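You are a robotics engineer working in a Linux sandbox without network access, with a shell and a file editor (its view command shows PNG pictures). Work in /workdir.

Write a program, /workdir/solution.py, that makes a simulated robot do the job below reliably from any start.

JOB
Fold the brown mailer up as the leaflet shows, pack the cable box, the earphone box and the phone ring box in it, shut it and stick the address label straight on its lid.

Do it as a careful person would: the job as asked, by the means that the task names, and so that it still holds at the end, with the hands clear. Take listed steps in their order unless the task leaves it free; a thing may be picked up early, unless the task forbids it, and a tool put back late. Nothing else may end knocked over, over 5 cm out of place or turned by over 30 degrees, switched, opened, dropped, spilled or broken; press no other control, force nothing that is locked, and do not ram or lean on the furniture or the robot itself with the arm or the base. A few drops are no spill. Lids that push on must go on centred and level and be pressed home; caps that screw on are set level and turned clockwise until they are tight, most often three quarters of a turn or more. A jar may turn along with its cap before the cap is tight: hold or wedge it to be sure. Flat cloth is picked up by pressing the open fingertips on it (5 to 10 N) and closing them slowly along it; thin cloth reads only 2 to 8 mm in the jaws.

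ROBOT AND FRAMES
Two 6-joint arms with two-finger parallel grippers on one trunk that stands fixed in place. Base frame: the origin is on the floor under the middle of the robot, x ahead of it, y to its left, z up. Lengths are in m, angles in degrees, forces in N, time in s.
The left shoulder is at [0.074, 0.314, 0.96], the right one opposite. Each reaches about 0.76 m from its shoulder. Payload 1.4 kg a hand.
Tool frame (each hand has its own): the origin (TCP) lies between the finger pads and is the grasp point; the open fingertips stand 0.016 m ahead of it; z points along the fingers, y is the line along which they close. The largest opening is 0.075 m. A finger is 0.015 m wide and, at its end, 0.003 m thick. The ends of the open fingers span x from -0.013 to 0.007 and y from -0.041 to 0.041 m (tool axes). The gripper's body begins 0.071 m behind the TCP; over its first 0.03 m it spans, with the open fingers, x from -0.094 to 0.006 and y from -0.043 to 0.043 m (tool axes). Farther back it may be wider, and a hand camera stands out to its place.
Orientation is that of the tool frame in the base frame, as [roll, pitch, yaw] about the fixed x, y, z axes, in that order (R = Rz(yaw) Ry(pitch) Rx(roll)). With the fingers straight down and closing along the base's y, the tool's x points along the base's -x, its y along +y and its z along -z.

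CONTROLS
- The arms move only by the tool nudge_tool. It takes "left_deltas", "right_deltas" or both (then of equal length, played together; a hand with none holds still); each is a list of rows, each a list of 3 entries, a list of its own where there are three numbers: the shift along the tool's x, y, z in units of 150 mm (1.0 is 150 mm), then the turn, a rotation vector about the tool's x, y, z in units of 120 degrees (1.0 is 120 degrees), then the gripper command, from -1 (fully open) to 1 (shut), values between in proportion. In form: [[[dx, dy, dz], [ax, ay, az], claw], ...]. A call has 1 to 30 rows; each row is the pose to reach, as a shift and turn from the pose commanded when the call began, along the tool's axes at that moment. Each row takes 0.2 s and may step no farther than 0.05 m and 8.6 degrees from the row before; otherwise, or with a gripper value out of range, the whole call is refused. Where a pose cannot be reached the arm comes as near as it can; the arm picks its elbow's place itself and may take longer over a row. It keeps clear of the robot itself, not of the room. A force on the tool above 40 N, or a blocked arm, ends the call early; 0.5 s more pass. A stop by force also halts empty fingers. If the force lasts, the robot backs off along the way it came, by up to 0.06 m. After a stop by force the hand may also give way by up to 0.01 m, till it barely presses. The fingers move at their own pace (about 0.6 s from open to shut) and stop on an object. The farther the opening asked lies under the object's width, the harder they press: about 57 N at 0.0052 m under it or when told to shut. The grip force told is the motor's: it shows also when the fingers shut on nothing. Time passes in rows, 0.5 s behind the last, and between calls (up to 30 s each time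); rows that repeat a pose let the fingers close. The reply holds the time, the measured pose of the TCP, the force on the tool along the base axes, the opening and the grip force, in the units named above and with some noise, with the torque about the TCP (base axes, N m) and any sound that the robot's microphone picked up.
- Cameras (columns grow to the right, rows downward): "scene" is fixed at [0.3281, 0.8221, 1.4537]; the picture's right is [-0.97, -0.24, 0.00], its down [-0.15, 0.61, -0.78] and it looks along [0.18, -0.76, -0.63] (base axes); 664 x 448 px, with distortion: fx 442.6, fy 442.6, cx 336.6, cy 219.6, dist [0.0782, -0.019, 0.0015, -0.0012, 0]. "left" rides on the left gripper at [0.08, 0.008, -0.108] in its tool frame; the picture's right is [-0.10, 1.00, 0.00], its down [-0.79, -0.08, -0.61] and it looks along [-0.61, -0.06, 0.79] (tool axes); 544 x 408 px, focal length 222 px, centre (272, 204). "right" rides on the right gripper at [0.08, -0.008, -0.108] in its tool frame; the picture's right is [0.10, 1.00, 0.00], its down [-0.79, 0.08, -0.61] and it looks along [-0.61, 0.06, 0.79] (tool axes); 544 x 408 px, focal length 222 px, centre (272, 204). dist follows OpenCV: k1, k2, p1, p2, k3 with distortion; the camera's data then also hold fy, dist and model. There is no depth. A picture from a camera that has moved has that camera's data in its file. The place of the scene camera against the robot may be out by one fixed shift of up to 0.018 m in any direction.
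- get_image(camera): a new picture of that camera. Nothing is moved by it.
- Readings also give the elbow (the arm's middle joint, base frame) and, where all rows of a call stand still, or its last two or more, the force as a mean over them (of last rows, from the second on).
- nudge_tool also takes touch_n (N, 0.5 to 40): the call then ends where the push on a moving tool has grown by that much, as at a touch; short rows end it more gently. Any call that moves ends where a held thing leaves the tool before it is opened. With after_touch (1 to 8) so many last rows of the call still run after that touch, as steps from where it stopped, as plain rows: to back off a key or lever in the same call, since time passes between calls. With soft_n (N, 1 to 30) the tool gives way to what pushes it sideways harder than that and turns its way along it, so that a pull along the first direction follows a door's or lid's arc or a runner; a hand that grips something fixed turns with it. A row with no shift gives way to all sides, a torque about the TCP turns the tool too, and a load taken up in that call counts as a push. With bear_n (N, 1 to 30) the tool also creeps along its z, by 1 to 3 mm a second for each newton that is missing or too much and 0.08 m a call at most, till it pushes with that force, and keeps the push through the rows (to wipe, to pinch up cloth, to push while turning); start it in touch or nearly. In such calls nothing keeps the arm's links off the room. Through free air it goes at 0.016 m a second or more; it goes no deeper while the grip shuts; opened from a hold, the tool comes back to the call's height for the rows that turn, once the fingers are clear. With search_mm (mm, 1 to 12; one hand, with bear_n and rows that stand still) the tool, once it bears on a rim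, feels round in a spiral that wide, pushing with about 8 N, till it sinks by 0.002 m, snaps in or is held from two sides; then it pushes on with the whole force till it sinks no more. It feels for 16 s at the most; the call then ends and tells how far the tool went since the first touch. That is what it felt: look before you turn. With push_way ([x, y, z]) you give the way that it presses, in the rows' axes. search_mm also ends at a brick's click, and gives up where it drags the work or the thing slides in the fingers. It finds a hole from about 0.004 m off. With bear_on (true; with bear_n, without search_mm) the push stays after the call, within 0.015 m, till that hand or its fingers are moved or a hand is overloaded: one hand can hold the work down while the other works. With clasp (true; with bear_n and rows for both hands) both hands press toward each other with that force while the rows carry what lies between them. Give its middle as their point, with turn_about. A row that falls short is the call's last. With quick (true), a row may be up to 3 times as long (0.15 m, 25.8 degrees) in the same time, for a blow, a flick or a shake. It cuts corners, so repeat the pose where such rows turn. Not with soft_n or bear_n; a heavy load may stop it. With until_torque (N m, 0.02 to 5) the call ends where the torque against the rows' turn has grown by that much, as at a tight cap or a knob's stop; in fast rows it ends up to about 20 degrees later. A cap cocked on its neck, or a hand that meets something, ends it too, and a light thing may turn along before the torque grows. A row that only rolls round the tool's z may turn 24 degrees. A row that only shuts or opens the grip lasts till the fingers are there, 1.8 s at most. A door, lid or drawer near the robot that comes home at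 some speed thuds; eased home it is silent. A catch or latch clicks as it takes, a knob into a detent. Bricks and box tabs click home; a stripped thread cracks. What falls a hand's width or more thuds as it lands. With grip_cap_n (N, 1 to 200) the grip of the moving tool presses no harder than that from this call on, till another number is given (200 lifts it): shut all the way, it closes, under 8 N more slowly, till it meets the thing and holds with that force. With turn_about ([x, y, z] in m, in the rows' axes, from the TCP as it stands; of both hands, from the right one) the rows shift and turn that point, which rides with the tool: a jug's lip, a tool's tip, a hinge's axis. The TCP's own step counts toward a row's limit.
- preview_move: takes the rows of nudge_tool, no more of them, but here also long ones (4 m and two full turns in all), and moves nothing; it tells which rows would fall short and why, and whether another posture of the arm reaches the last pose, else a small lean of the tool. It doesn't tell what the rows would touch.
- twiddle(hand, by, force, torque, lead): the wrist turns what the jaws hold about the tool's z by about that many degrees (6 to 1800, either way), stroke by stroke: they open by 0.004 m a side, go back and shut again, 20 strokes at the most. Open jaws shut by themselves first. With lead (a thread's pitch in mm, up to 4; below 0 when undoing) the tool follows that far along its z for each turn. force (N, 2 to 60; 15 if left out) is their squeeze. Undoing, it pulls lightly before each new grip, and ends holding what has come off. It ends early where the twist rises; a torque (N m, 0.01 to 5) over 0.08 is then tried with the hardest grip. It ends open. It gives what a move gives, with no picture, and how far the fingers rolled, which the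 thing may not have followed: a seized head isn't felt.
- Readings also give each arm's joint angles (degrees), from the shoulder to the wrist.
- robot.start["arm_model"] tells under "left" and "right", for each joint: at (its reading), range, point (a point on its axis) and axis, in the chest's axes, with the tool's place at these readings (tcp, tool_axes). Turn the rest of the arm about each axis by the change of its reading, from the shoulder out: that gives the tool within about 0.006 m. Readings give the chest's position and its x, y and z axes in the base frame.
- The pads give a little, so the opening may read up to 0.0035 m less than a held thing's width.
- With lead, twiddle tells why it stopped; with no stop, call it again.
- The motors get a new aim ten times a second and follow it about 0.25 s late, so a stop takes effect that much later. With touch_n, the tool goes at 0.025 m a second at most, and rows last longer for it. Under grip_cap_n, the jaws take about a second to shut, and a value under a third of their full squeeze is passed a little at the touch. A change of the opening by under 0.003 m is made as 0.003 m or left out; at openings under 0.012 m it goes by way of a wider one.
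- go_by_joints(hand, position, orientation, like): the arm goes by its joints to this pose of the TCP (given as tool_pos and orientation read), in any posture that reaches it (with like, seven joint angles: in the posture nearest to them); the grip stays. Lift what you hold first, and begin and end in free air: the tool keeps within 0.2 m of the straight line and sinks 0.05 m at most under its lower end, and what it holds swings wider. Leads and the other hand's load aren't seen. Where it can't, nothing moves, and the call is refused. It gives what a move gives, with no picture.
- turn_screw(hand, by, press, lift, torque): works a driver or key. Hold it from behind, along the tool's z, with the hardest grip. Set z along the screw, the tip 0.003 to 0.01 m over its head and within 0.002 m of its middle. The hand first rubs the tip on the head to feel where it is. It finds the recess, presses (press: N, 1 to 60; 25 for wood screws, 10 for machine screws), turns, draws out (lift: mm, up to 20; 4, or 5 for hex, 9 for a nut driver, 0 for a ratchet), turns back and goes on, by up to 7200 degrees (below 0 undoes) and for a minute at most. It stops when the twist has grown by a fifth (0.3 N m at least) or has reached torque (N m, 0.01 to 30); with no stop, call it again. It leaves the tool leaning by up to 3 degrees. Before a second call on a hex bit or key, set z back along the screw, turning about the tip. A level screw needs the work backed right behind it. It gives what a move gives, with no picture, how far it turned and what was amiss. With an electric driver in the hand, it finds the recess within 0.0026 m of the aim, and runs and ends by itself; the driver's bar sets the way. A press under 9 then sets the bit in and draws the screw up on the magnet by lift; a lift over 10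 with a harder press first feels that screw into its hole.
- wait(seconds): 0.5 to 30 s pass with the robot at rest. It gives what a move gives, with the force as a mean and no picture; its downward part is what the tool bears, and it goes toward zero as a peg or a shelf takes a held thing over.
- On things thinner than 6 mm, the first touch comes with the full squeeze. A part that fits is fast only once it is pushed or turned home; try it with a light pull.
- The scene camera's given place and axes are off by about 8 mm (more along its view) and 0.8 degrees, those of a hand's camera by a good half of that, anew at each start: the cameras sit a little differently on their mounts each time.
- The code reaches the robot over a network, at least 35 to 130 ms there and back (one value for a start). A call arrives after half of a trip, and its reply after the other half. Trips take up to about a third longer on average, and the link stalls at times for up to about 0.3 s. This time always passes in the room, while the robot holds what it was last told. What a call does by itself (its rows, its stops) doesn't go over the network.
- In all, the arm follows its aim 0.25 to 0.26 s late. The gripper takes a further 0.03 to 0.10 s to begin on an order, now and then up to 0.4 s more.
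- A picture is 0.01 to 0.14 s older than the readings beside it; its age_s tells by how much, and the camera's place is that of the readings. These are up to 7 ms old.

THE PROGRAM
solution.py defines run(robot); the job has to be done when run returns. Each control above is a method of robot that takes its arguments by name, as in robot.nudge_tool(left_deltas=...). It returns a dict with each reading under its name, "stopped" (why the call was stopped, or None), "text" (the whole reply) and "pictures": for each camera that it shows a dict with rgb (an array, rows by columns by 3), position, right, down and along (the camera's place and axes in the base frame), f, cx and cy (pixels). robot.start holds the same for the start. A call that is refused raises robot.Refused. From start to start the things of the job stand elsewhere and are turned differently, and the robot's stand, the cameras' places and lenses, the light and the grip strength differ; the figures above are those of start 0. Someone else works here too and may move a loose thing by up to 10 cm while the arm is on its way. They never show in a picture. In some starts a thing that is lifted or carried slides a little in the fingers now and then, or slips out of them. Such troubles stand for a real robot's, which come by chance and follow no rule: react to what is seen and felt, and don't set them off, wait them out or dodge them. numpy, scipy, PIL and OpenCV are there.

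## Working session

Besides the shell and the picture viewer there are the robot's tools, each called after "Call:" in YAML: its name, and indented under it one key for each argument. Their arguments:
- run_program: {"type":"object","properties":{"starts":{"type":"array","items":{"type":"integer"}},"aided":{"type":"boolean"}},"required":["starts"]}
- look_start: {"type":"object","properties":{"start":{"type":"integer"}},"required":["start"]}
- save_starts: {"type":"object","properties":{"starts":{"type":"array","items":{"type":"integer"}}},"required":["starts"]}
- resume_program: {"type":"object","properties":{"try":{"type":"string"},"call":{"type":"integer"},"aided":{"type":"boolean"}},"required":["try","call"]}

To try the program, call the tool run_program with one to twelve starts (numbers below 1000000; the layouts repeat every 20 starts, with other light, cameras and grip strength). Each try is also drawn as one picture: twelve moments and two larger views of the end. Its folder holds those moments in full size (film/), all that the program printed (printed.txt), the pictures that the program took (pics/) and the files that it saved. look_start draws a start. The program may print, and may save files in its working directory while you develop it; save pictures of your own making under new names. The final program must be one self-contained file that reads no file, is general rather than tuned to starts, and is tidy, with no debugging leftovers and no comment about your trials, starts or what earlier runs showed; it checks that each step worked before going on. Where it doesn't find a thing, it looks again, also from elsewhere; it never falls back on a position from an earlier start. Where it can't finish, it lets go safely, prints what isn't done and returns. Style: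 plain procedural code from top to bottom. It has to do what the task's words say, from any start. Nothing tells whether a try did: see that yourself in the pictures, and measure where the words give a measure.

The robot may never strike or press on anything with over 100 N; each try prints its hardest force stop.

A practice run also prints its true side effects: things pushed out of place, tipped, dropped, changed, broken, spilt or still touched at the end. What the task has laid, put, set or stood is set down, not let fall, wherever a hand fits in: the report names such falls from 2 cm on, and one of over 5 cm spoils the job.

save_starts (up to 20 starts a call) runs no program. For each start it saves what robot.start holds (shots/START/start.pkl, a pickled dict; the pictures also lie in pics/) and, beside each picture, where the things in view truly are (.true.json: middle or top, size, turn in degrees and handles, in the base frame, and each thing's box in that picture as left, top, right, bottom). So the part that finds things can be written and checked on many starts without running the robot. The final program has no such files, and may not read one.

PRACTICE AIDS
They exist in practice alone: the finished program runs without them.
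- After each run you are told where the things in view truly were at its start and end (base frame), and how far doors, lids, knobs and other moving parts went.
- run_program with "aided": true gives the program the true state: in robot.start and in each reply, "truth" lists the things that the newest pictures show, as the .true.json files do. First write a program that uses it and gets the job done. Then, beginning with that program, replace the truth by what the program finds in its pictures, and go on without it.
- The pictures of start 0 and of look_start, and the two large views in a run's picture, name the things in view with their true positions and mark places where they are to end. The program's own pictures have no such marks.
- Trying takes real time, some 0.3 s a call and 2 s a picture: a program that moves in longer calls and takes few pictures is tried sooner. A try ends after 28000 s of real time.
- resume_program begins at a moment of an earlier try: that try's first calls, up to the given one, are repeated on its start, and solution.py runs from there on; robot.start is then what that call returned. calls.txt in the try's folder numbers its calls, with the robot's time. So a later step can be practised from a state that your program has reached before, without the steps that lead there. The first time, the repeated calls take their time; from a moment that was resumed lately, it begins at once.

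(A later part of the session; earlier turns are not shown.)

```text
truly, at the start (base frame, m): brown mailer middle [0.249, -0.083, 0.751], turned -104.0 degrees; cable box middle [0.235, 0.235, 0.762], turned 80.0 degrees; brown mailer inside top [0.253, -0.084, 0.753], turned -104.0 degrees; earphone box middle [0.311, 0.217, 0.762], turned 72.0 degrees; phone ring box middle [0.386, 0.199, 0.762], turned 83.0 degrees; address label middle [0.361, -0.465, 0.825], turned -90.0 degrees; brown mailer left inner wall middle [0.291, 0.093, 0.751], turned to -0.0 degrees (shut 90.0, open 0.0); brown mailer back wall middle [0.327, -0.102, 0.751], turned to -0.0 degrees (shut 90.0, open 0.0); brown mailer right back ear middle [0.3, -0.206, 0.751], turned to 0.0 degrees (shut 90.0, open 0.0); brown mailer left wall top middle [0.284, 0.063, 0.751], turned to -0.0 degrees (shut 90.0, open 0.0); picking tray middle [0.311, 0.217, 0.757], turned 77.0 degrees; brown mailer right outer wall middle [0.221, -0.197, 0.751], turned to -0.0 degrees (shut 90.0, open 0.0); brown mailer lid middle [0.404, -0.121, 0.751], turned to -0.0 degrees (shut 90.0, open 0.0); brown mailer right lid wing middle [0.381, -0.216, 0.751], turned to 0.0 degrees (shut 90.0, open 0.0); brown mailer left outer wall middle [0.276, 0.031, 0.751], turned to -0.0 degrees (shut 90.0, open 0.0); brown mailer right wall top middle [0.213, -0.229, 0.751], turned to -0.0 degrees (shut 90.0, open 0.0)
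truly, at the end (base frame, m): address label middle [0.408, 0.014, 0.809], turned -100.0 degrees; picking tray middle [0.311, 0.22, 0.757], turned 78.0 degrees; label feeder middle [0.405, -0.465, 0.787], turned -90.0 degrees; brown mailer left wall top middle [0.424, 0.114, 0.81], turned to 86.0 degrees (shut 90.0, open 0.0); brown mailer left outer wall middle [0.425, 0.117, 0.781], turned to 89.5 degrees (shut 90.0, open 0.0); brown mailer left inner wall middle [0.424, 0.11, 0.782], turned to 93.2 degrees (shut 90.0, open 0.0); brown mailer left lid wing middle [0.423, 0.101, 0.787], turned to 103.3 degrees (shut 90.0, open 0.0); brown mailer right wall top middle [0.392, -0.053, 0.809], turned to 91.1 degrees (shut 90.0, open 0.0); brown mailer right outer wall middle [0.392, -0.057, 0.781], turned to 89.5 degrees (shut 90.0, open 0.0); brown mailer front wall middle [0.357, 0.04, 0.78], turned to 89.3 degrees (shut 90.0, open 0.0); brown mailer right inner wall middle [0.393, -0.05, 0.781], turned to 88.2 degrees (shut 90.0, open 0.0); brown mailer lid middle [0.409, 0.03, 0.807], turned to 91.5 degrees (shut 90.0, open 0.0); brown mailer back wall middle [0.458, 0.021, 0.781], turned to 91.2 degrees (shut 90.0, open 0.0); small flat parcel middle [0.654, 0.401, 0.761], turned -109.0 degrees
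truly, parts that move: brown mailer left inner wall turns from 90 (shut) to 0 (open) degrees: -0 at the start, -0 to 108.9 on the way, 93.2 at the end; brown mailer back wall turns from 90 (shut) to 0 (open) degrees: -0 at the start, -0 to 162 on the way, 91.2 at the end; brown mailer right back ear turns from 90 (shut) to 0 (open) degrees: 0 at the start, -76.9 to 172 on the way, 89.4 at the end; brown mailer left wall top turns from 90 (shut) to 0 (open) degrees: -0 at the start, -0.2 to 90.4 on the way, 86 at the end; brown mailer right outer wall turns from 90 (shut) to 0 (open) degrees: -0 at the start, -0 to 90.8 on the way, 89.5 at the end; brown mailer lid turns from 90 (shut) to 0 (open) degrees: -0 at the start, -1.9 to 91.5 on the way, 91.5 at the end; brown mailer right lid wing turns from 90 (shut) to 0 (open) degrees: 0 at the start, -6.7 to 172 on the way, 103.2 at the end; brown mailer left outer wall turns from 90 (shut) to 0 (open) degrees: -0 at the start, -0.7 to 90.7 on the way, 89.5 at the end
The mailer is folded, packed, shut and labelled.

start 616: the program ran to its end; ended at 938 s after 988 calls; force stops 0; side effects: none; picture: runs/135_start616/film.png
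truly, at the start (base frame, m): brown mailer middle [0.361, -0.014, 0.751], turned -67.0 degrees; cable box middle [0.418, 0.333, 0.762], turned 79.0 degrees; brown mailer inside top [0.364, -0.013, 0.753], turned -67.0 degrees; earphone box middle [0.494, 0.314, 0.762], turned 71.0 degrees; phone ring box middle [0.57, 0.296, 0.762], turned 82.0 degrees; address label middle [0.454, -0.407, 0.825], turned -103.0 degrees; brown mailer front wall middle [0.287, -0.046, 0.751], turned to 0.0 degrees (shut 90.0, open 0.0); brown mailer right front ear middle [0.331, -0.144, 0.751], turned to -0.0 degrees (shut 90.0, open 0.0); brown mailer right outer wall middle [0.407, -0.122, 0.751], turned to -0.0 degrees (shut 90.0, open 0.0); brown mailer right wall top middle [0.42, -0.152, 0.751], turned to -0.0 degrees (shut 90.0, open 0.0); brown mailer right inner wall middle [0.433, -0.181, 0.751], turned to -0.0 degrees (shut 90.0, open 0.0); brown mailer back wall middle [0.435, 0.018, 0.751], turned to -0.0 degrees (shut 90.0, open 0.0); brown mailer right back ear middle [0.476, -0.082, 0.751], turned to 0.0 degrees (shut 90.0, open 0.0); brown mailer left front ear middle [0.246, 0.053, 0.751], turned to -0.0 degrees (shut 90.0, open 0.0); brown mailer left outer wall middle [0.314, 0.094, 0.751], turned to -0.0 degrees (shut 90.0, open 0.0); brown mailer left wall top middle [0.301, 0.123, 0.751], turned to -0.0 degrees (shut 90.0, open 0.0)
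truly, at the end (base frame, m): address label middle [0.402, 0.01, 0.809], turned -103.0 degrees; brown mailer left wall top middle [0.421, 0.107, 0.81], turned to 86.5 degrees (shut 90.0, open 0.0); label feeder middle [0.497, -0.417, 0.787], turned -103.0 degrees; picking tray middle [0.494, 0.314, 0.757], turned 76.0 degrees; brown mailer left outer wall middle [0.422, 0.11, 0.781], turned to 89.5 degrees (shut 90.0, open 0.0); brown mailer left inner wall middle [0.42, 0.103, 0.782], turned to 92.8 degrees (shut 90.0, open 0.0); brown mailer left lid wing middle [0.419, 0.094, 0.787], turned to 103.3 degrees (shut 90.0, open 0.0); brown mailer right wall top middle [0.387, -0.06, 0.81], turned to 89.5 degrees (shut 90.0, open 0.0); brown mailer front wall middle [0.353, 0.033, 0.78], turned to 89.3 degrees (shut 90.0, open 0.0); brown mailer right outer wall middle [0.387, -0.064, 0.781], turned to 89.5 degrees (shut 90.0, open 0.0); brown mailer right inner wall middle [0.388, -0.057, 0.781], turned to 89.8 degrees (shut 90.0, open 0.0); brown mailer lid middle [0.404, 0.023, 0.807], turned to 91.5 degrees (shut 90.0, open 0.0); brown mailer back wall middle [0.454, 0.013, 0.781], turned to 91.2 degrees (shut 90.0, open 0.0)
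truly, parts that move: brown mailer front wall turns from 90 (shut) to 0 (open) degrees: 0 at the start, -0.7 to 96.9 on the way, 89.3 at the end; brown mailer right front ear turns from 90 (shut) to 0 (open) degrees: -0 at the start, -1.5 to 172 on the way, 89.4 at the end; brown mailer right outer wall turns from 90 (shut) to 0 (open) degrees: -0 at the start, -0 to 90.6 on the way, 89.5 at the end; brown mailer right wall top turns from 90 (shut) to 0 (open) degrees: -0 at the start, -0 to 98.8 on the way, 89.5 at the end; brown mailer right inner wall turns from 90 (shut) to 0 (open) degrees: -0 at the start, -0 to 107.6 on the way, 89.8 at the end; brown mailer back wall turns from 90 (shut) to 0 (open) degrees: -0 at the start, -0 to 162.4 on the way, 91.2 at the end; brown mailer right back ear turns from 90 (shut) to 0 (open) degrees: 0 at the start, -78.1 to 172 on the way, 89.4 at the end; brown mailer left front ear turns from 90 (shut) to 0 (open) degrees: -0 at the start, -0 to 172 on the way, 89.4 at the end
The mailer is folded, packed, shut and labelled.

start 617: the program ran to its end; ended at 997 s after 1067 calls; force stops 0; side effects: none; picture: runs/135_start617/film.png
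truly, at the start (base frame, m): brown mailer middle [0.415, 0.028, 0.751], turned -111.0 degrees; cable box middle [0.388, 0.335, 0.762], turned 126.0 degrees; brown mailer inside top [0.419, 0.027, 0.753], turned -111.0 degrees; earphone box middle [0.453, 0.378, 0.762], turned 118.0 degrees; phone ring box middle [0.519, 0.421, 0.762], turned 129.0 degrees; address label middle [0.461, -0.365, 0.825], turned -90.0 degrees; label feeder middle [0.505, -0.365, 0.787], turned -90.0 degrees; brown mailer right inner wall middle [0.35, -0.141, 0.751], turned to -0.0 degrees (shut 90.0, open 0.0); picking tray middle [0.453, 0.378, 0.757], turned 123.0 degrees; brown mailer right wall top middle [0.361, -0.112, 0.751], turned to -0.0 degrees (shut 90.0, open 0.0); brown mailer right outer wall middle [0.373, -0.081, 0.751], turned to -0.0 degrees (shut 90.0, open 0.0); brown mailer right back ear middle [0.45, -0.1, 0.751], turned to 0.0 degrees (shut 90.0, open 0.0); brown mailer right front ear middle [0.303, -0.044, 0.751], turned to -0.0 degrees (shut 90.0, open 0.0); brown mailer right lid wing middle [0.529, -0.121, 0.751], turned to 0.0 degrees (shut 90.0, open 0.0)
truly, at the end (base frame, m): address label middle [0.393, 0.034, 0.809], turned -102.0 degrees; brown mailer left wall top middle [0.41, 0.13, 0.81], turned to 85.9 degrees (shut 90.0, open 0.0); picking tray middle [0.453, 0.379, 0.757], turned 123.0 degrees; label feeder middle [0.505, -0.365, 0.787], turned -90.0 degrees; brown mailer left outer wall middle [0.411, 0.134, 0.781], turned to 89.5 degrees (shut 90.0, open 0.0); brown mailer left inner wall middle [0.409, 0.127, 0.782], turned to 93.3 degrees (shut 90.0, open 0.0); brown mailer left lid wing middle [0.409, 0.117, 0.787], turned to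 103.3 degrees (shut 90.0, open 0.0); brown mailer front wall middle [0.343, 0.057, 0.78], turned to 89.3 degrees (shut 90.0, open 0.0); brown mailer lid middle [0.394, 0.047, 0.807], turned to 91.5 degrees (shut 90.0, open 0.0); brown mailer right wall top middle [0.377, -0.037, 0.81], turned to 85.9 degrees (shut 90.0, open 0.0); brown mailer right outer wall middle [0.376, -0.04, 0.781], turned to 89.5 degrees (shut 90.0, open 0.0); brown mailer right inner wall middle [0.378, -0.033, 0.782], turned to 93.4 degrees (shut 90.0, open 0.0); brown mailer back wall middle [0.444, 0.037, 0.781], turned to 91.2 degrees (shut 90.0, open 0.0)
truly, parts that move: brown mailer right inner wall turns from 90 (shut) to 0 (open) degrees: -0 at the start, -0 to 109.9 on the way, 93.4 at the end; brown mailer right wall top turns from 90 (shut) to 0 (open) degrees: -0 at the start, -0 to 97.8 on the way, 85.9 at the end; brown mailer right outer wall turns from 90 (shut) to 0 (open) degrees: -0 at the start, -0 to 90.4 on the way, 89.5 at the end; brown mailer right back ear turns from 90 (shut) to 0 (open) degrees: 0 at the start, -77.6 to 171.1 on the way, 89.5 at the end; brown mailer right front ear turns from 90 (shut) to 0 (open) degrees: -0 at the start, -1.3 to 170.9 on the way, 89.5 at the end; brown mailer right lid wing turns from 90 (shut) to 0 (open) degrees: 0 at the start, -6.3 to 172 on the way, 103.2 at the end; brown mailer left front ear turns from 90 (shut) to 0 (open) degrees: -0 at the start, -0 to 172 on the way, 89.5 at the end; brown mailer left inner wall turns from 90 (shut) to 0 (open) degrees: -0 at the start, -0 to 110.5 on the way, 93.3 at the end
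pack, try 1: the phone ring box slipped out.
The mailer is folded, packed, shut and labelled.

start 618: the program ran to its end; ended at 407 s after 386 calls; force stops 1, the hardest at 40 N; side effects: none; picture: runs/135_start618/film.png
truly, at the start (base frame, m): brown mailer middle [0.229, -0.068, 0.751], turned -92.0 degrees; cable box middle [0.383, 0.415, 0.762], turned 9.0 degrees; brown mailer inside top [0.233, -0.068, 0.753], turned -92.0 degrees; earphone box middle [0.391, 0.338, 0.762], turned 1.0 degrees; phone ring box middle [0.399, 0.26, 0.762], turned 12.0 degrees; address label middle [0.361, -0.365, 0.825], turned -90.0 degrees; brown mailer back wall middle [0.309, -0.07, 0.751], turned to -0.0 degrees (shut 90.0, open 0.0); brown mailer left back ear middle [0.31, 0.038, 0.751], turned to 0.0 degrees (shut 90.0, open 0.0); brown mailer left outer wall middle [0.232, 0.05, 0.751], turned to -0.0 degrees (shut 90.0, open 0.0); picking tray middle [0.391, 0.338, 0.757], turned 6.0 degrees; brown mailer lid middle [0.388, -0.072, 0.751], turned to -0.0 degrees (shut 90.0, open 0.0); brown mailer front wall middle [0.148, -0.065, 0.751], turned to -0.0 degrees (shut 90.0, open 0.0); brown mailer right back ear middle [0.305, -0.177, 0.751], turned to 0.0 degrees (shut 90.0, open 0.0); brown mailer right outer wall middle [0.225, -0.185, 0.751], turned to -0.0 degrees (shut 90.0, open 0.0); brown mailer left wall top middle [0.233, 0.082, 0.751], turned to -0.0 degrees (shut 90.0, open 0.0); brown mailer left lid wing middle [0.391, 0.026, 0.751], turned to 0.0 degrees (shut 90.0, open 0.0)
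truly, at the end (base frame, m): brown mailer middle [0.294, 0.022, 0.812], turned -114.0 degrees; cable box middle [0.383, 0.415, 0.762], turned 9.0 degrees; brown mailer inside top [0.296, 0.021, 0.808], turned -114.0 degrees; earphone box middle [0.391, 0.338, 0.762], turned 1.0 degrees; phone ring box middle [0.399, 0.26, 0.762], turned 12.0 degrees; address label middle [0.361, -0.365, 0.825], turned -90.0 degrees; label feeder middle [0.405, -0.365, 0.787], turned -90.0 degrees; brown mailer right inner wall middle [0.222, -0.143, 0.832], turned to 0.2 degrees (shut 90.0, open 0.0); brown mailer front wall middle [0.312, 0.023, 0.881], turned to 57.3 degrees (shut 90.0, open 0.0); brown mailer right front ear middle [0.267, -0.075, 0.892], turned to 0.0 degrees (shut 90.0, open 0.0); brown mailer right wall top middle [0.234, -0.114, 0.828], turned to 0.4 degrees (shut 90.0, open 0.0); brown mailer left front ear middle [0.359, 0.094, 0.853], turned to 83.8 degrees (shut 90.0, open 0.0); brown mailer right outer wall middle [0.247, -0.084, 0.825], turned to 0.7 degrees (shut 90.0, open 0.0); brown mailer right lid wing middle [0.356, -0.118, 0.775], turned to 0.1 degrees (shut 90.0, open 0.0); brown mailer right back ear middle [0.28, -0.092, 0.762], turned to -29.9 degrees (shut 90.0, open 0.0); brown mailer left outer wall middle [0.359, 0.11, 0.803], turned to 51.7 degrees (shut 90.0, open 0.0)
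truly, parts that move: brown mailer back wall turns from 90 (shut) to 0 (open) degrees: -0 at the start, -0 to 161.8 on the way, 84.7 at the end; brown mailer left back ear turns from 90 (shut) to 0 (open) degrees: 0 at the start, -43.5 to 172 on the way, 89.3 at the end; brown mailer left outer wall turns from 90 (shut) to 0 (open) degrees: -0 at the start, -1.6 to 90.6 on the way, 51.7 at the end; brown mailer lid turns from 90 (shut) to 0 (open) degrees: -0 at the start, -1.9 to 11.9 on the way, 0.3 at the end; brown mailer front wall turns from 90 (shut) to 0 (open) degrees: -0 at the start, -0 to 97.8 on the way, 57.3 at the end; brown mailer right back ear turns from 90 (shut) to 0 (open) degrees: 0 at the start, -76.2 to 0.9 on the way, -29.9 at the end; brown mailer right outer wall turns from 90 (shut) to 0 (open) degrees: -0 at the start, -0 to 0.9 on the way, 0.7 at the end; brown mailer left wall top turns from 90 (shut) to 0 (open) degrees: -0 at the start, -0.1 to 85.5 on the way, 45.5 at the end
roll_side, try 1: a move was stopped: stopped in row 2 (left hand): the force on the tool passed its limit at 40 N (the readings are from after the stop); the commanded pose is now the measured one.
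roll_side, try 2: left hand would fall short: row 6, 7, 8, 9 (row 6: joint 4 at its end (1 is at the shoulder); short by 0.01 m and 1.0 degrees; no clear posture reaches the last pose from here; it does with the tool turned by [13.0, -7.0, -2.0] degrees about the base axes).
roll_side, try 3: left hand would fall short: row 6, 7, 8, 9 (row 6: joint 4 at its end (1 is at the shoulder); short by 0.01 m and 2.0 degrees; no clear posture reaches the last pose from here; it does with the tool turned by [13.0, -7.0, -2.0] degrees about the base axes).
roll_side, try 4: left hand would fall short: row 5, 6, 7, 8, 9 (row 5: joint 4 at its end (1 is at the shoulder); short by 0.023 m and 4.0 degrees; no clear posture reaches the last pose from here; it does with the tool turned by [13.0, -7.0, -2.0] degrees about the base axes).
roll_side, try 5: left hand would fall short: row 4, 5, 6, 7, 8, 9 (row 4: joint 4 at its end (1 is at the shoulder); short by 0.011 m and 2.0 degrees; no clear posture reaches the last pose from here; it does with the tool turned by [13.0, -7.0, -2.0] degrees about the base axes).
The left hand did not get clear: left hand would fall short: row 1, 2, 3, 4 (row 1: joint 4 at its end (1 is at the shoulder); short by 0.006 m and 2.0 degrees; another posture of the arm reaches the last pose).
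The hands did not get clear: left hand would fall short: row 4, 5, 6, 7, 8, 9 (row 4: joint 4 at its end (1 is at the shoulder); short by 0.011 m and 2.0 degrees; no clear posture reaches the last pose from here; it does with the tool turned by [13.0, -7.0, -2.0] degrees about the base axes).
Not done: roll side left, fold ears right, crease side right, roll side right, ready box, pack cable box, pack earphone box, pack phone ring box, ready lid, fold flap, fold wing right, fold wing left, shut lid, stick label
```

```bash
cd /workdir; python3 chk.py 135; cat src/f_walls.py | sed -n '/def side_/,$p' | head -150
```

```text
def side_aims(h):
    s=SIDE[h]
    return [(h,aim(h,p,R)) for p,R in(((225*s,-8,15),hand(0,10,48*s)),((125*s,100,60),hand(0,5,48*s)),((80*s,106,25),hand(0,5,48*s)),((125*s,-60,35),hand(30*s,15,30*s)))]+[(h,aim(h,(85*s,-5,20),hand(0,33),10,force=-20*Z))]
def steady(h,front):
    """Hold the front wall with this hand alone, at the given angle."""
    take_wall(h); free_wall(OTHER[h]); go(h,holding(h,{'front':front},-2*Z)); S.fold['front']=front
def fold_ear(h,end):
    """Sweep an ear far inward with one finger, which is steered so that it does not slide toward the hinge."""
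    s=SIDE[h]; name='%s %s ear'%(h,end); sweep=EAR_SWEEPS[end]; spot=(114*s,75 if end=='back' else -81)
    def R(a):
        heading,pitch,lean=[np.interp(a,sweep[:,0],column) for column in sweep.T[1:]]
        return hand(-heading*s,pitch,lean*s)
    def ear(a,push,away=0): return touch(h,name,spot,{name:a},R(a),push,away=away)
    go(h,aim(h,on(name,*spot)+[85*s,0,70],R(S.fold[name]),0),step=25); look(); angle=S.fold[name]
    start=ear(angle,0,12); go(h,offset(start,35*Z),start,step=25); trim=np.zeros(3)
    for a in[*np.arange(angle+10,166,14),166,166]:
        goal=ear(a,np.interp(a,(90,160),(2,4))); go(h,offset(goal,trim),step=12); across=work_frame()[1]@frames_at({name:a})[name][0][:,2]
        trim+=.6*(goal.pose[0]-true_pose(h)[0]); trim=np.clip(trim-(trim@across)*across,-20,20)
    rest(10)
    go(h,*[ear(a,0) for a in(130,100,75)],step=15); p,R=where(h); go(h,aim(h,p+[45*s,-15,70],R)); look({name:100,'back':80},{name:angle},{name:angle,'back':S.fold['back']},{name:60})
def fold_ears(h):
    steady(OTHER[h],82 if h=='left' else 90)
    if h=='right': park(h); carry('left',clear_place((385,378),range(0,190,10),(-90,-100),{},lambda:side_aims(h)))
    for end in('back','front'):
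        name='%s %s ear'%(h,end)
        for _ in range(2):
            if S.fold[name]<80: fold_ear(h,end)
        require(S.fold[name]>68,'the %s does not stay in'%name)
def crease_side(h):
    """Roll the box toward a side wall, which the table then bends up."""
    o,s,name=OTHER[h],SIDE[h],h+' outer'; front=82 if h=='left' else 90
    if S.fold[name]>12: return
    park(h); steady(o,front)
    go(o,*[holding(o,{'roll':a*s},-1.5*Z) for a in(10,20,30,40)],step=12); rest(10)
    go(o,*[holding(o,{'roll':a*s,'front':front if a else 91},-2*Z) for a in(28,15,0)],step=15); S.fold['front']=90
    go(h,aim(h,(225*s,-8,115),hand(0,10,48*s),0),step=40); look({name:22},{name:3})
    require(S.fold[name]>12,'the %s side did not come up'%h)
def lift_side(h):
    """Stand a side wall up from below, and turn its inner wall over the ears with the finger that is farther in."""
    s,outer,top,inner=SIDE[h],h+' outer',h+' top',h+' inner'; angle=S.fold[outer]; x,_,z=on(inner,187*s,-8)
    def R(a): return hand(0,np.interp(a,(20,70),(10,33)),s*np.interp(a,(20,90),(48,20)))
    go(h,*[aim(h,(x+out*s,-8,height),R(angle),0) for out,height in((42,z+90),(42,max(z-22,6)),(0,max(z-22,6)))],step=25)
    stages=[(a,0) for a in np.linspace(angle+8,55,4)]+[(61,14),(67,25),(73,36),(78,46),(83,56),(88,66)]
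    go(h,*[touch(h,inner,(187*s,-8),{outer:a},R(a),1,width,fingertip(s,width)) for a,width in stages],step=15)
    go(h,*[touch(h,inner,(187*s,-5),{outer:90,top:.7*a,inner:.3*a},R(90),2.5,66,fingertip(s,66)) for a in(10,25,40,60,80,95)],step=10)
def right_side(h):
    """Stand up a side wall that has sprung open after it was rolled, with the finger that is farther out."""
    s,outer=SIDE[h],h+' outer'; tip=fingertip(-s,66); angle=S.fold[outer]
    def R(a): return hand(0,np.interp(a,(20,70),(10,33)),48*s)
    def wall(a,push): return touch(h,outer,(130*s,-5),{outer:a},R(a),push,66,tip)
    go(h,*[aim(h,(x*s,-5,z),R(angle),66,tip) for x,z in((130,120),(185,90),(165,42))],wall(angle-12,0),step=25)
    go(h,*[wall(a,3) for a in np.linspace(angle,96,5)],step=12)
def pinch_side(h):
    """Press the inner wall down between the ears and the inner finger."""
    s=SIDE[h]; down=((55,55,41,4),(62,48,32,5),(63,38,29,5))
    go(h,*[aim(h,(x*s,-5,z),hand(0,33,s*np.interp(z,(25,52),(0,20))),width,fingertip(s,width),(-s,0,-push)) for x,z,width,push in down for _ in range(2)],step=6)
def seat_tabs(h):
    """Slide down the double wall with a closing pinch, lightly and then firmly, until its tabs click into the base.

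    Where the tabs stick on the base and keep the pinch open, leaning the hand outward draws them up.
    """
    s,R=SIDE[h],hand(0,33); light=[(23,34,4),(18,29,4),(13.5,24,4),(9.5,20,5),(9.5,18,9),(9.5,15,14)]
    firm=[(20,20,0),(20,36,0),(0,34,0),(0,30,6),(0,24,16),(0,18,24),(0,18,0)]
    for width,z,push in light+2*firm:
        span=width or 9; go(h,*[aim(h,((90-span/2)*s,-5,z),R,width,force=-push*Z)]*(2 if width else 3),grip_cap_n=200 if width else 12)
        if width<14 and opening(h)>span+2: go(h,*[aim(h,where(h)[0],hand(0,33,8*s))]*2)
        dbg(print('   pinch %.1f %.1f %.0f'%(width,opening(h),S.reading[h+'_finger_force']),where(h)[0].round()) if width<10 else 0)
        if S.clicked and width<10: break
    p=where(h)[0]; go(h,aim(h,p,R)); go(h,*[aim(h,p,R,40)]*2,grip_cap_n=200); go(h,aim(h,(80*s,-15,90),hand(0,28,10*s)))
def press_side(h):
    s=SIDE[h]; R=hand(0,25,45*s); go(h,aim(h,(76*s,-10,75),R,0))
    for push in(3,8): go(h,aim(h,(76*s,-10,54),R,force=-push*Z),step=6); rest(1)
    go(h,aim(h,(90*s,-10,90),R))
def roll_side(h):
    """Roll a side wall over the ears until its tabs lock in the base, and press it home."""
    s,names=SIDE[h],[h+' '+name for name in('outer','top','inner','back ear','front ear')]; steady(OTHER[h],90)
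    locked,*loose=[dict(zip(names,angles)) for angles in((90,84,95,90,90),(52,48,65,90,90),(50,25,73,90,90),(15,80,10,103,103),(45,5,5,103,103))]
    expected,pressed={name:S.fold[name] for name in names},False
    for turn in range(8):
        look(expected,*loose); expected=locked; outer,top,inner=[S.fold[name] for name in names[:3]]; stands=outer>82 and top+inner>130
        if turn==7 or stands and pressed and S.clicked: break
        if not stands: S.clicked=False; (lift_side if top+inner<45 else right_side)(h); pinch_side(h); seat_tabs(h)
        elif pressed: go(h,*[aim(h,(85*s,-5,z),hand(0,33),24) for z in(90,90,40)],step=15); seat_tabs(h)
        else: press_side(h)
        pressed=stands and not pressed
    require(stands,'the %s side wall did not lock'%h); S.locked|=locked
```

View /workdir/runs/135_start618/film.png

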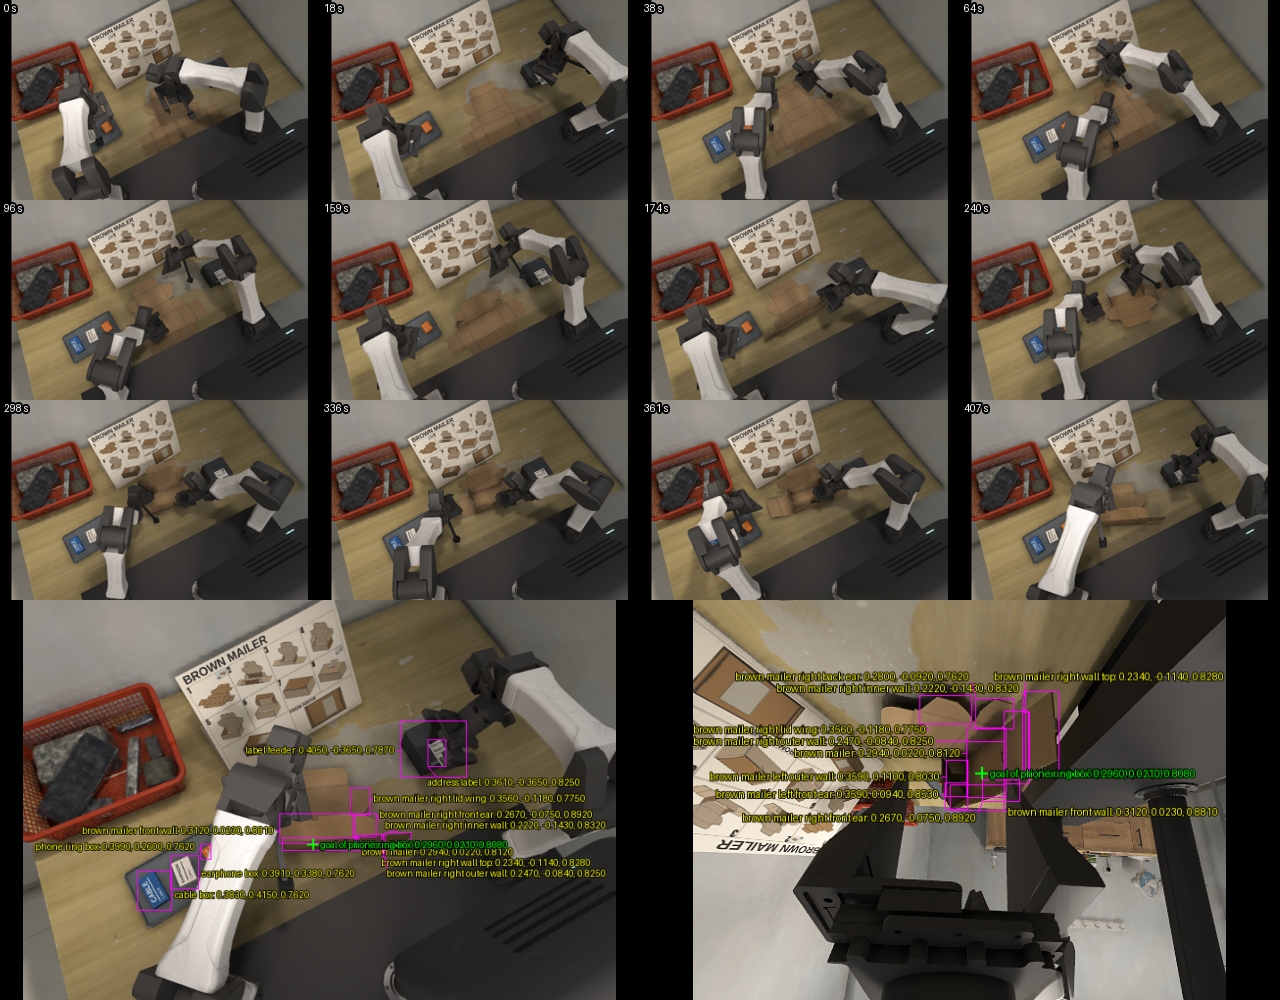

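View /workdir/v/a.png

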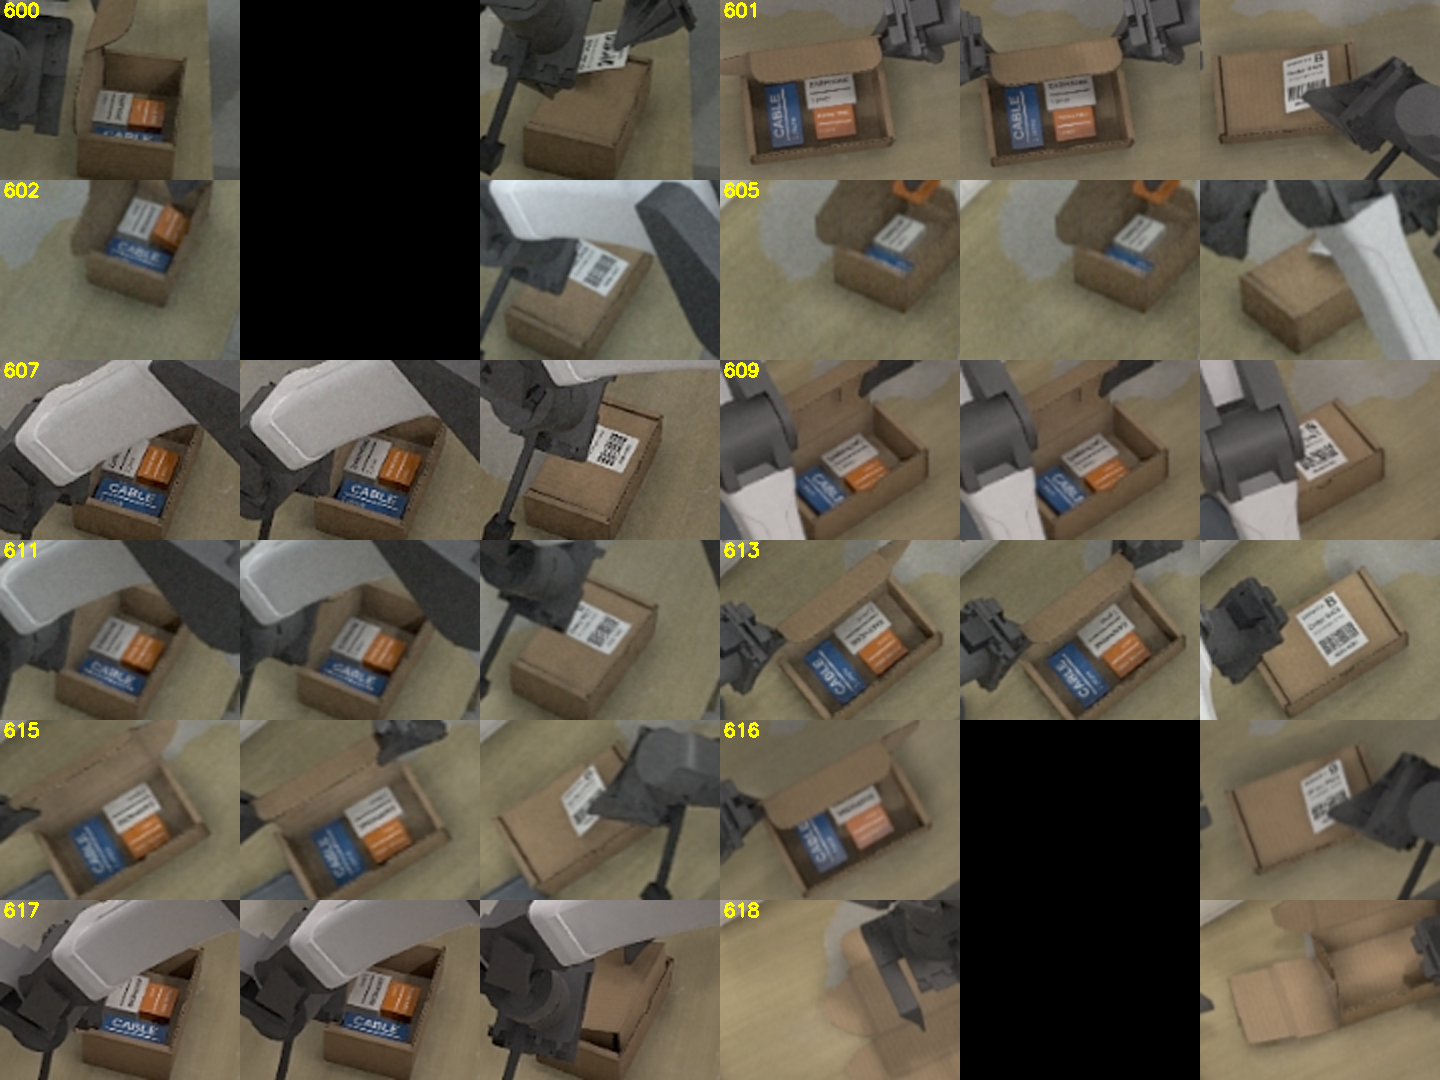

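```bash
cd /workdir; ls runs/135_start618 runs/135_start618/film; ls runs/135_start618/pics | tail -12; tail -62 runs/135_start618/calls.txt | cut -c1-220; cat src/e_hold.py
```

```text
runs/135_start618:
calls.txt
film
film.png
pics
printed.txt
solution.py

runs/135_start618/film:
00_0s.png
01_18s.png
02_38s.png
03_64s.png
04_96s.png
05_159s.png
06_174s.png
07_240s.png
08_298s.png
09_336s.png
10_361s.png
11_407s.png
352_left.json
352_left.png
353_right.json
353_right.png
354_scene.json
354_scene.png
357_left.json
357_left.png
358_right.json
358_right.png
359_scene.json
359_scene.png
325 354.3 s preview_move
326 356.7 s nudge_tool
327 356.8 s preview_move
328 359.2 s nudge_tool
329 359.3 s get_image
330 359.4 s get_image
331 359.6 s get_image
332 360.3 s preview_move
333 361.1 s nudge_tool
334 361.2 s get_image
335 361.3 s get_image
336 361.4 s get_image
337 363.0 s preview_move
338 365.2 s nudge_tool
339 365.4 s preview_move
340 368.8 s nudge_tool
341 368.9 s preview_move
342 371.5 s nudge_tool
343 371.6 s preview_move
344 374.2 s nudge_tool
345 374.3 s preview_move
346 375.1 s nudge_tool
347 375.2 s preview_move
348 376.9 s nudge_tool
349 377.0 s preview_move
350 378.7 s nudge_tool
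351 378.8 s preview_move
352 379.8 s nudge_tool
353 379.9 s preview_move
354 380.9 s nudge_tool
355 381.1 s preview_move
356 382.8 s nudge_tool
357 382.9 s preview_move
358 383.7 s nudge_tool
359 383.9 s preview_move
360 384.9 s nudge_tool
361 385.0 s preview_move
362 386.0 s nudge_tool
363 386.1 s preview_move
364 387.2 s nudge_tool
365 387.3 s preview_move
366 388.1 s nudge_tool
367 388.2 s preview_move
368 390.3 s nudge_tool
369 390.4 s preview_move
370 393.1 s nudge_tool
371 393.2 s preview_move
372 396.6 s nudge_tool
373 396.8 s preview_move
374 397.0 s preview_move
375 399.2 s nudge_tool
376 399.4 s preview_move
377 401.6 s nudge_tool
378 401.7 s preview_move
379 401.9 s preview_move
380 404.1 s nudge_tool
381 404.2 s preview_move
382 404.4 s preview_move
383 406.2 s nudge_tool
384 406.4 s preview_move
385 406.5 s preview_move
386 406.6 s preview_move
"## Touching and holding the mailer"
def frames_at(fold): return panel_frames(S.fold|fold)
def on(name,x,y,z=1.5,fold={}):
    """A point of a panel, given as it lies in the flat mailer."""
    R,t=frames_at(fold)[name]
    return R@(x,y,z)+t
def touch(h,name,spot,fold,R,push,width=0,tip=TIP,away=0,drag=0,face=1):
    """The aim that lays a finger against a panel's outside (or inside, face -1) at the given folds, and pushes."""
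    S.stirred|=fold; axes,origin=frames_at(fold)[name]; out=-face*axes[:,2]; p=axes@(*spot,0)+origin+np.arange(50)[:,None]*out
    fingers=np.vstack([(FINGER+width/2*Y)*[1,k,1] for k in(-1,1) if k*tip[1]>=0]); local=(p[:,None]+(fingers-tip)@R.T-origin)@axes
    free=np.argmin(((face*(local[...,2]-1.5)>-1.5)&(outside(local,name)<0)).any(1))
    return aim(h,p[free]+away*out,R,width,tip,drag-push*out)
def pin(h,spots,push,pull,path,folds,moment=0*Z,high=90,headings=(0,45,90)):
    """Press the card to the table at a spot (x, y, opening) that is clear of the other hand's path and of the folds to come."""
    s=SIDE[h]; others=[arm_blocks(OTHER[h],*goal.command,0) for goal in path if slack(OTHER[h],*goal.command)>-20]; force=(*pull,-push)
    options=[(np.array([x,y,3.]),hand(heading*s,pitch),width) for x,y,width in spots for heading in headings for pitch in(5,10,15,25,35)]
    p,R,width=best(options,lambda o:room(h,aim(h,o[0],o[1],force=force),o[2],others,folds)+[o[2]-47])
    go(h,aim(h,p+high*Z-50*R[:,2]*[1,1,0],R,width),aim(h,p+12*Z,R),step=40); go(h,aim(h,p,R,force=-3*Z),step=4)
    go(h,aim(h,where(h)[0],R,force=force,moment=moment),step=12)
def unpin(h):
    p,R=where(h); go(h,aim(h,p+3*Z,R),aim(h,p+80*Z-50*R[:,2]*[1,1,0],R),step=25)
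def note_grip(h,name):
    """Remember how the hand sits on the panel that it holds."""
    (p,R),(axes,origin)=where(h,PAD),frames_at({})[name]; S.grips[h]=name,(p-origin)@axes,axes.T@R
def holding(h,fold={},force=(0,0,0),moment=(0,0,0)):
    """The aim that keeps the hand's hold on its panel at the given folds."""
    S.stirred|={name:fold[name] for name in fold if name not in('up','roll')}; name,p,R=S.grips[h]; axes,origin=frames_at(fold)[name]
    return aim(h,axes@p+origin,axes@R,None,PAD,force,moment)
def wall_grip(h,width,back=0,fold={}):
    """The aim at which a hand takes the front wall near its own end."""
    s=SIDE[h]; z=rot(Z,38*s)@Y; x=-s*np.cross(Z,z); R=frames_at(fold)['front'][0]@np.array([x,np.cross(z,x),z]).T
    return aim(h,on('front',50*s,-96,1.5,fold)-back*R[:,2],R,width,PAD)
def take_wall(h):
    """Pinch the front wall; where it leans far out, the closing fingers draw it up."""
    if h in S.grips: return
    lean=max(69-S.fold['front']-S.fold['rock'],0); width=min(50+lean,75)
    go(h,wall_grip(h,width,70,{'front':S.fold['front']+lean}),step=25); look(); S.fold['front']+=lean
    go(h,wall_grip(h,width,55),wall_grip(h,width),step=25); go(h,*[wall_grip(h,0)]*3,grip_cap_n=200)
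    require(1.2<opening(h)<5,'the front wall is not between the fingers')
    axes,origin=frames_at({})['front']; p,R=wall_grip(h,0).pose; base,frame=work_frame()
    S.grips[h]='front',((p+R@PAD-base)@frame-origin)@axes,(frame@axes).T@R
def free_wall(h):
    if h in S.grips:
        del S.grips[h]; p,R=where(h); go(h,*[aim(h,p,R,40)]*2,aim(h,p-75*R[:,2],R),step=20)
        if not S.grips and not S.locked: S.fold['front']=S.stirred['front']=55
```

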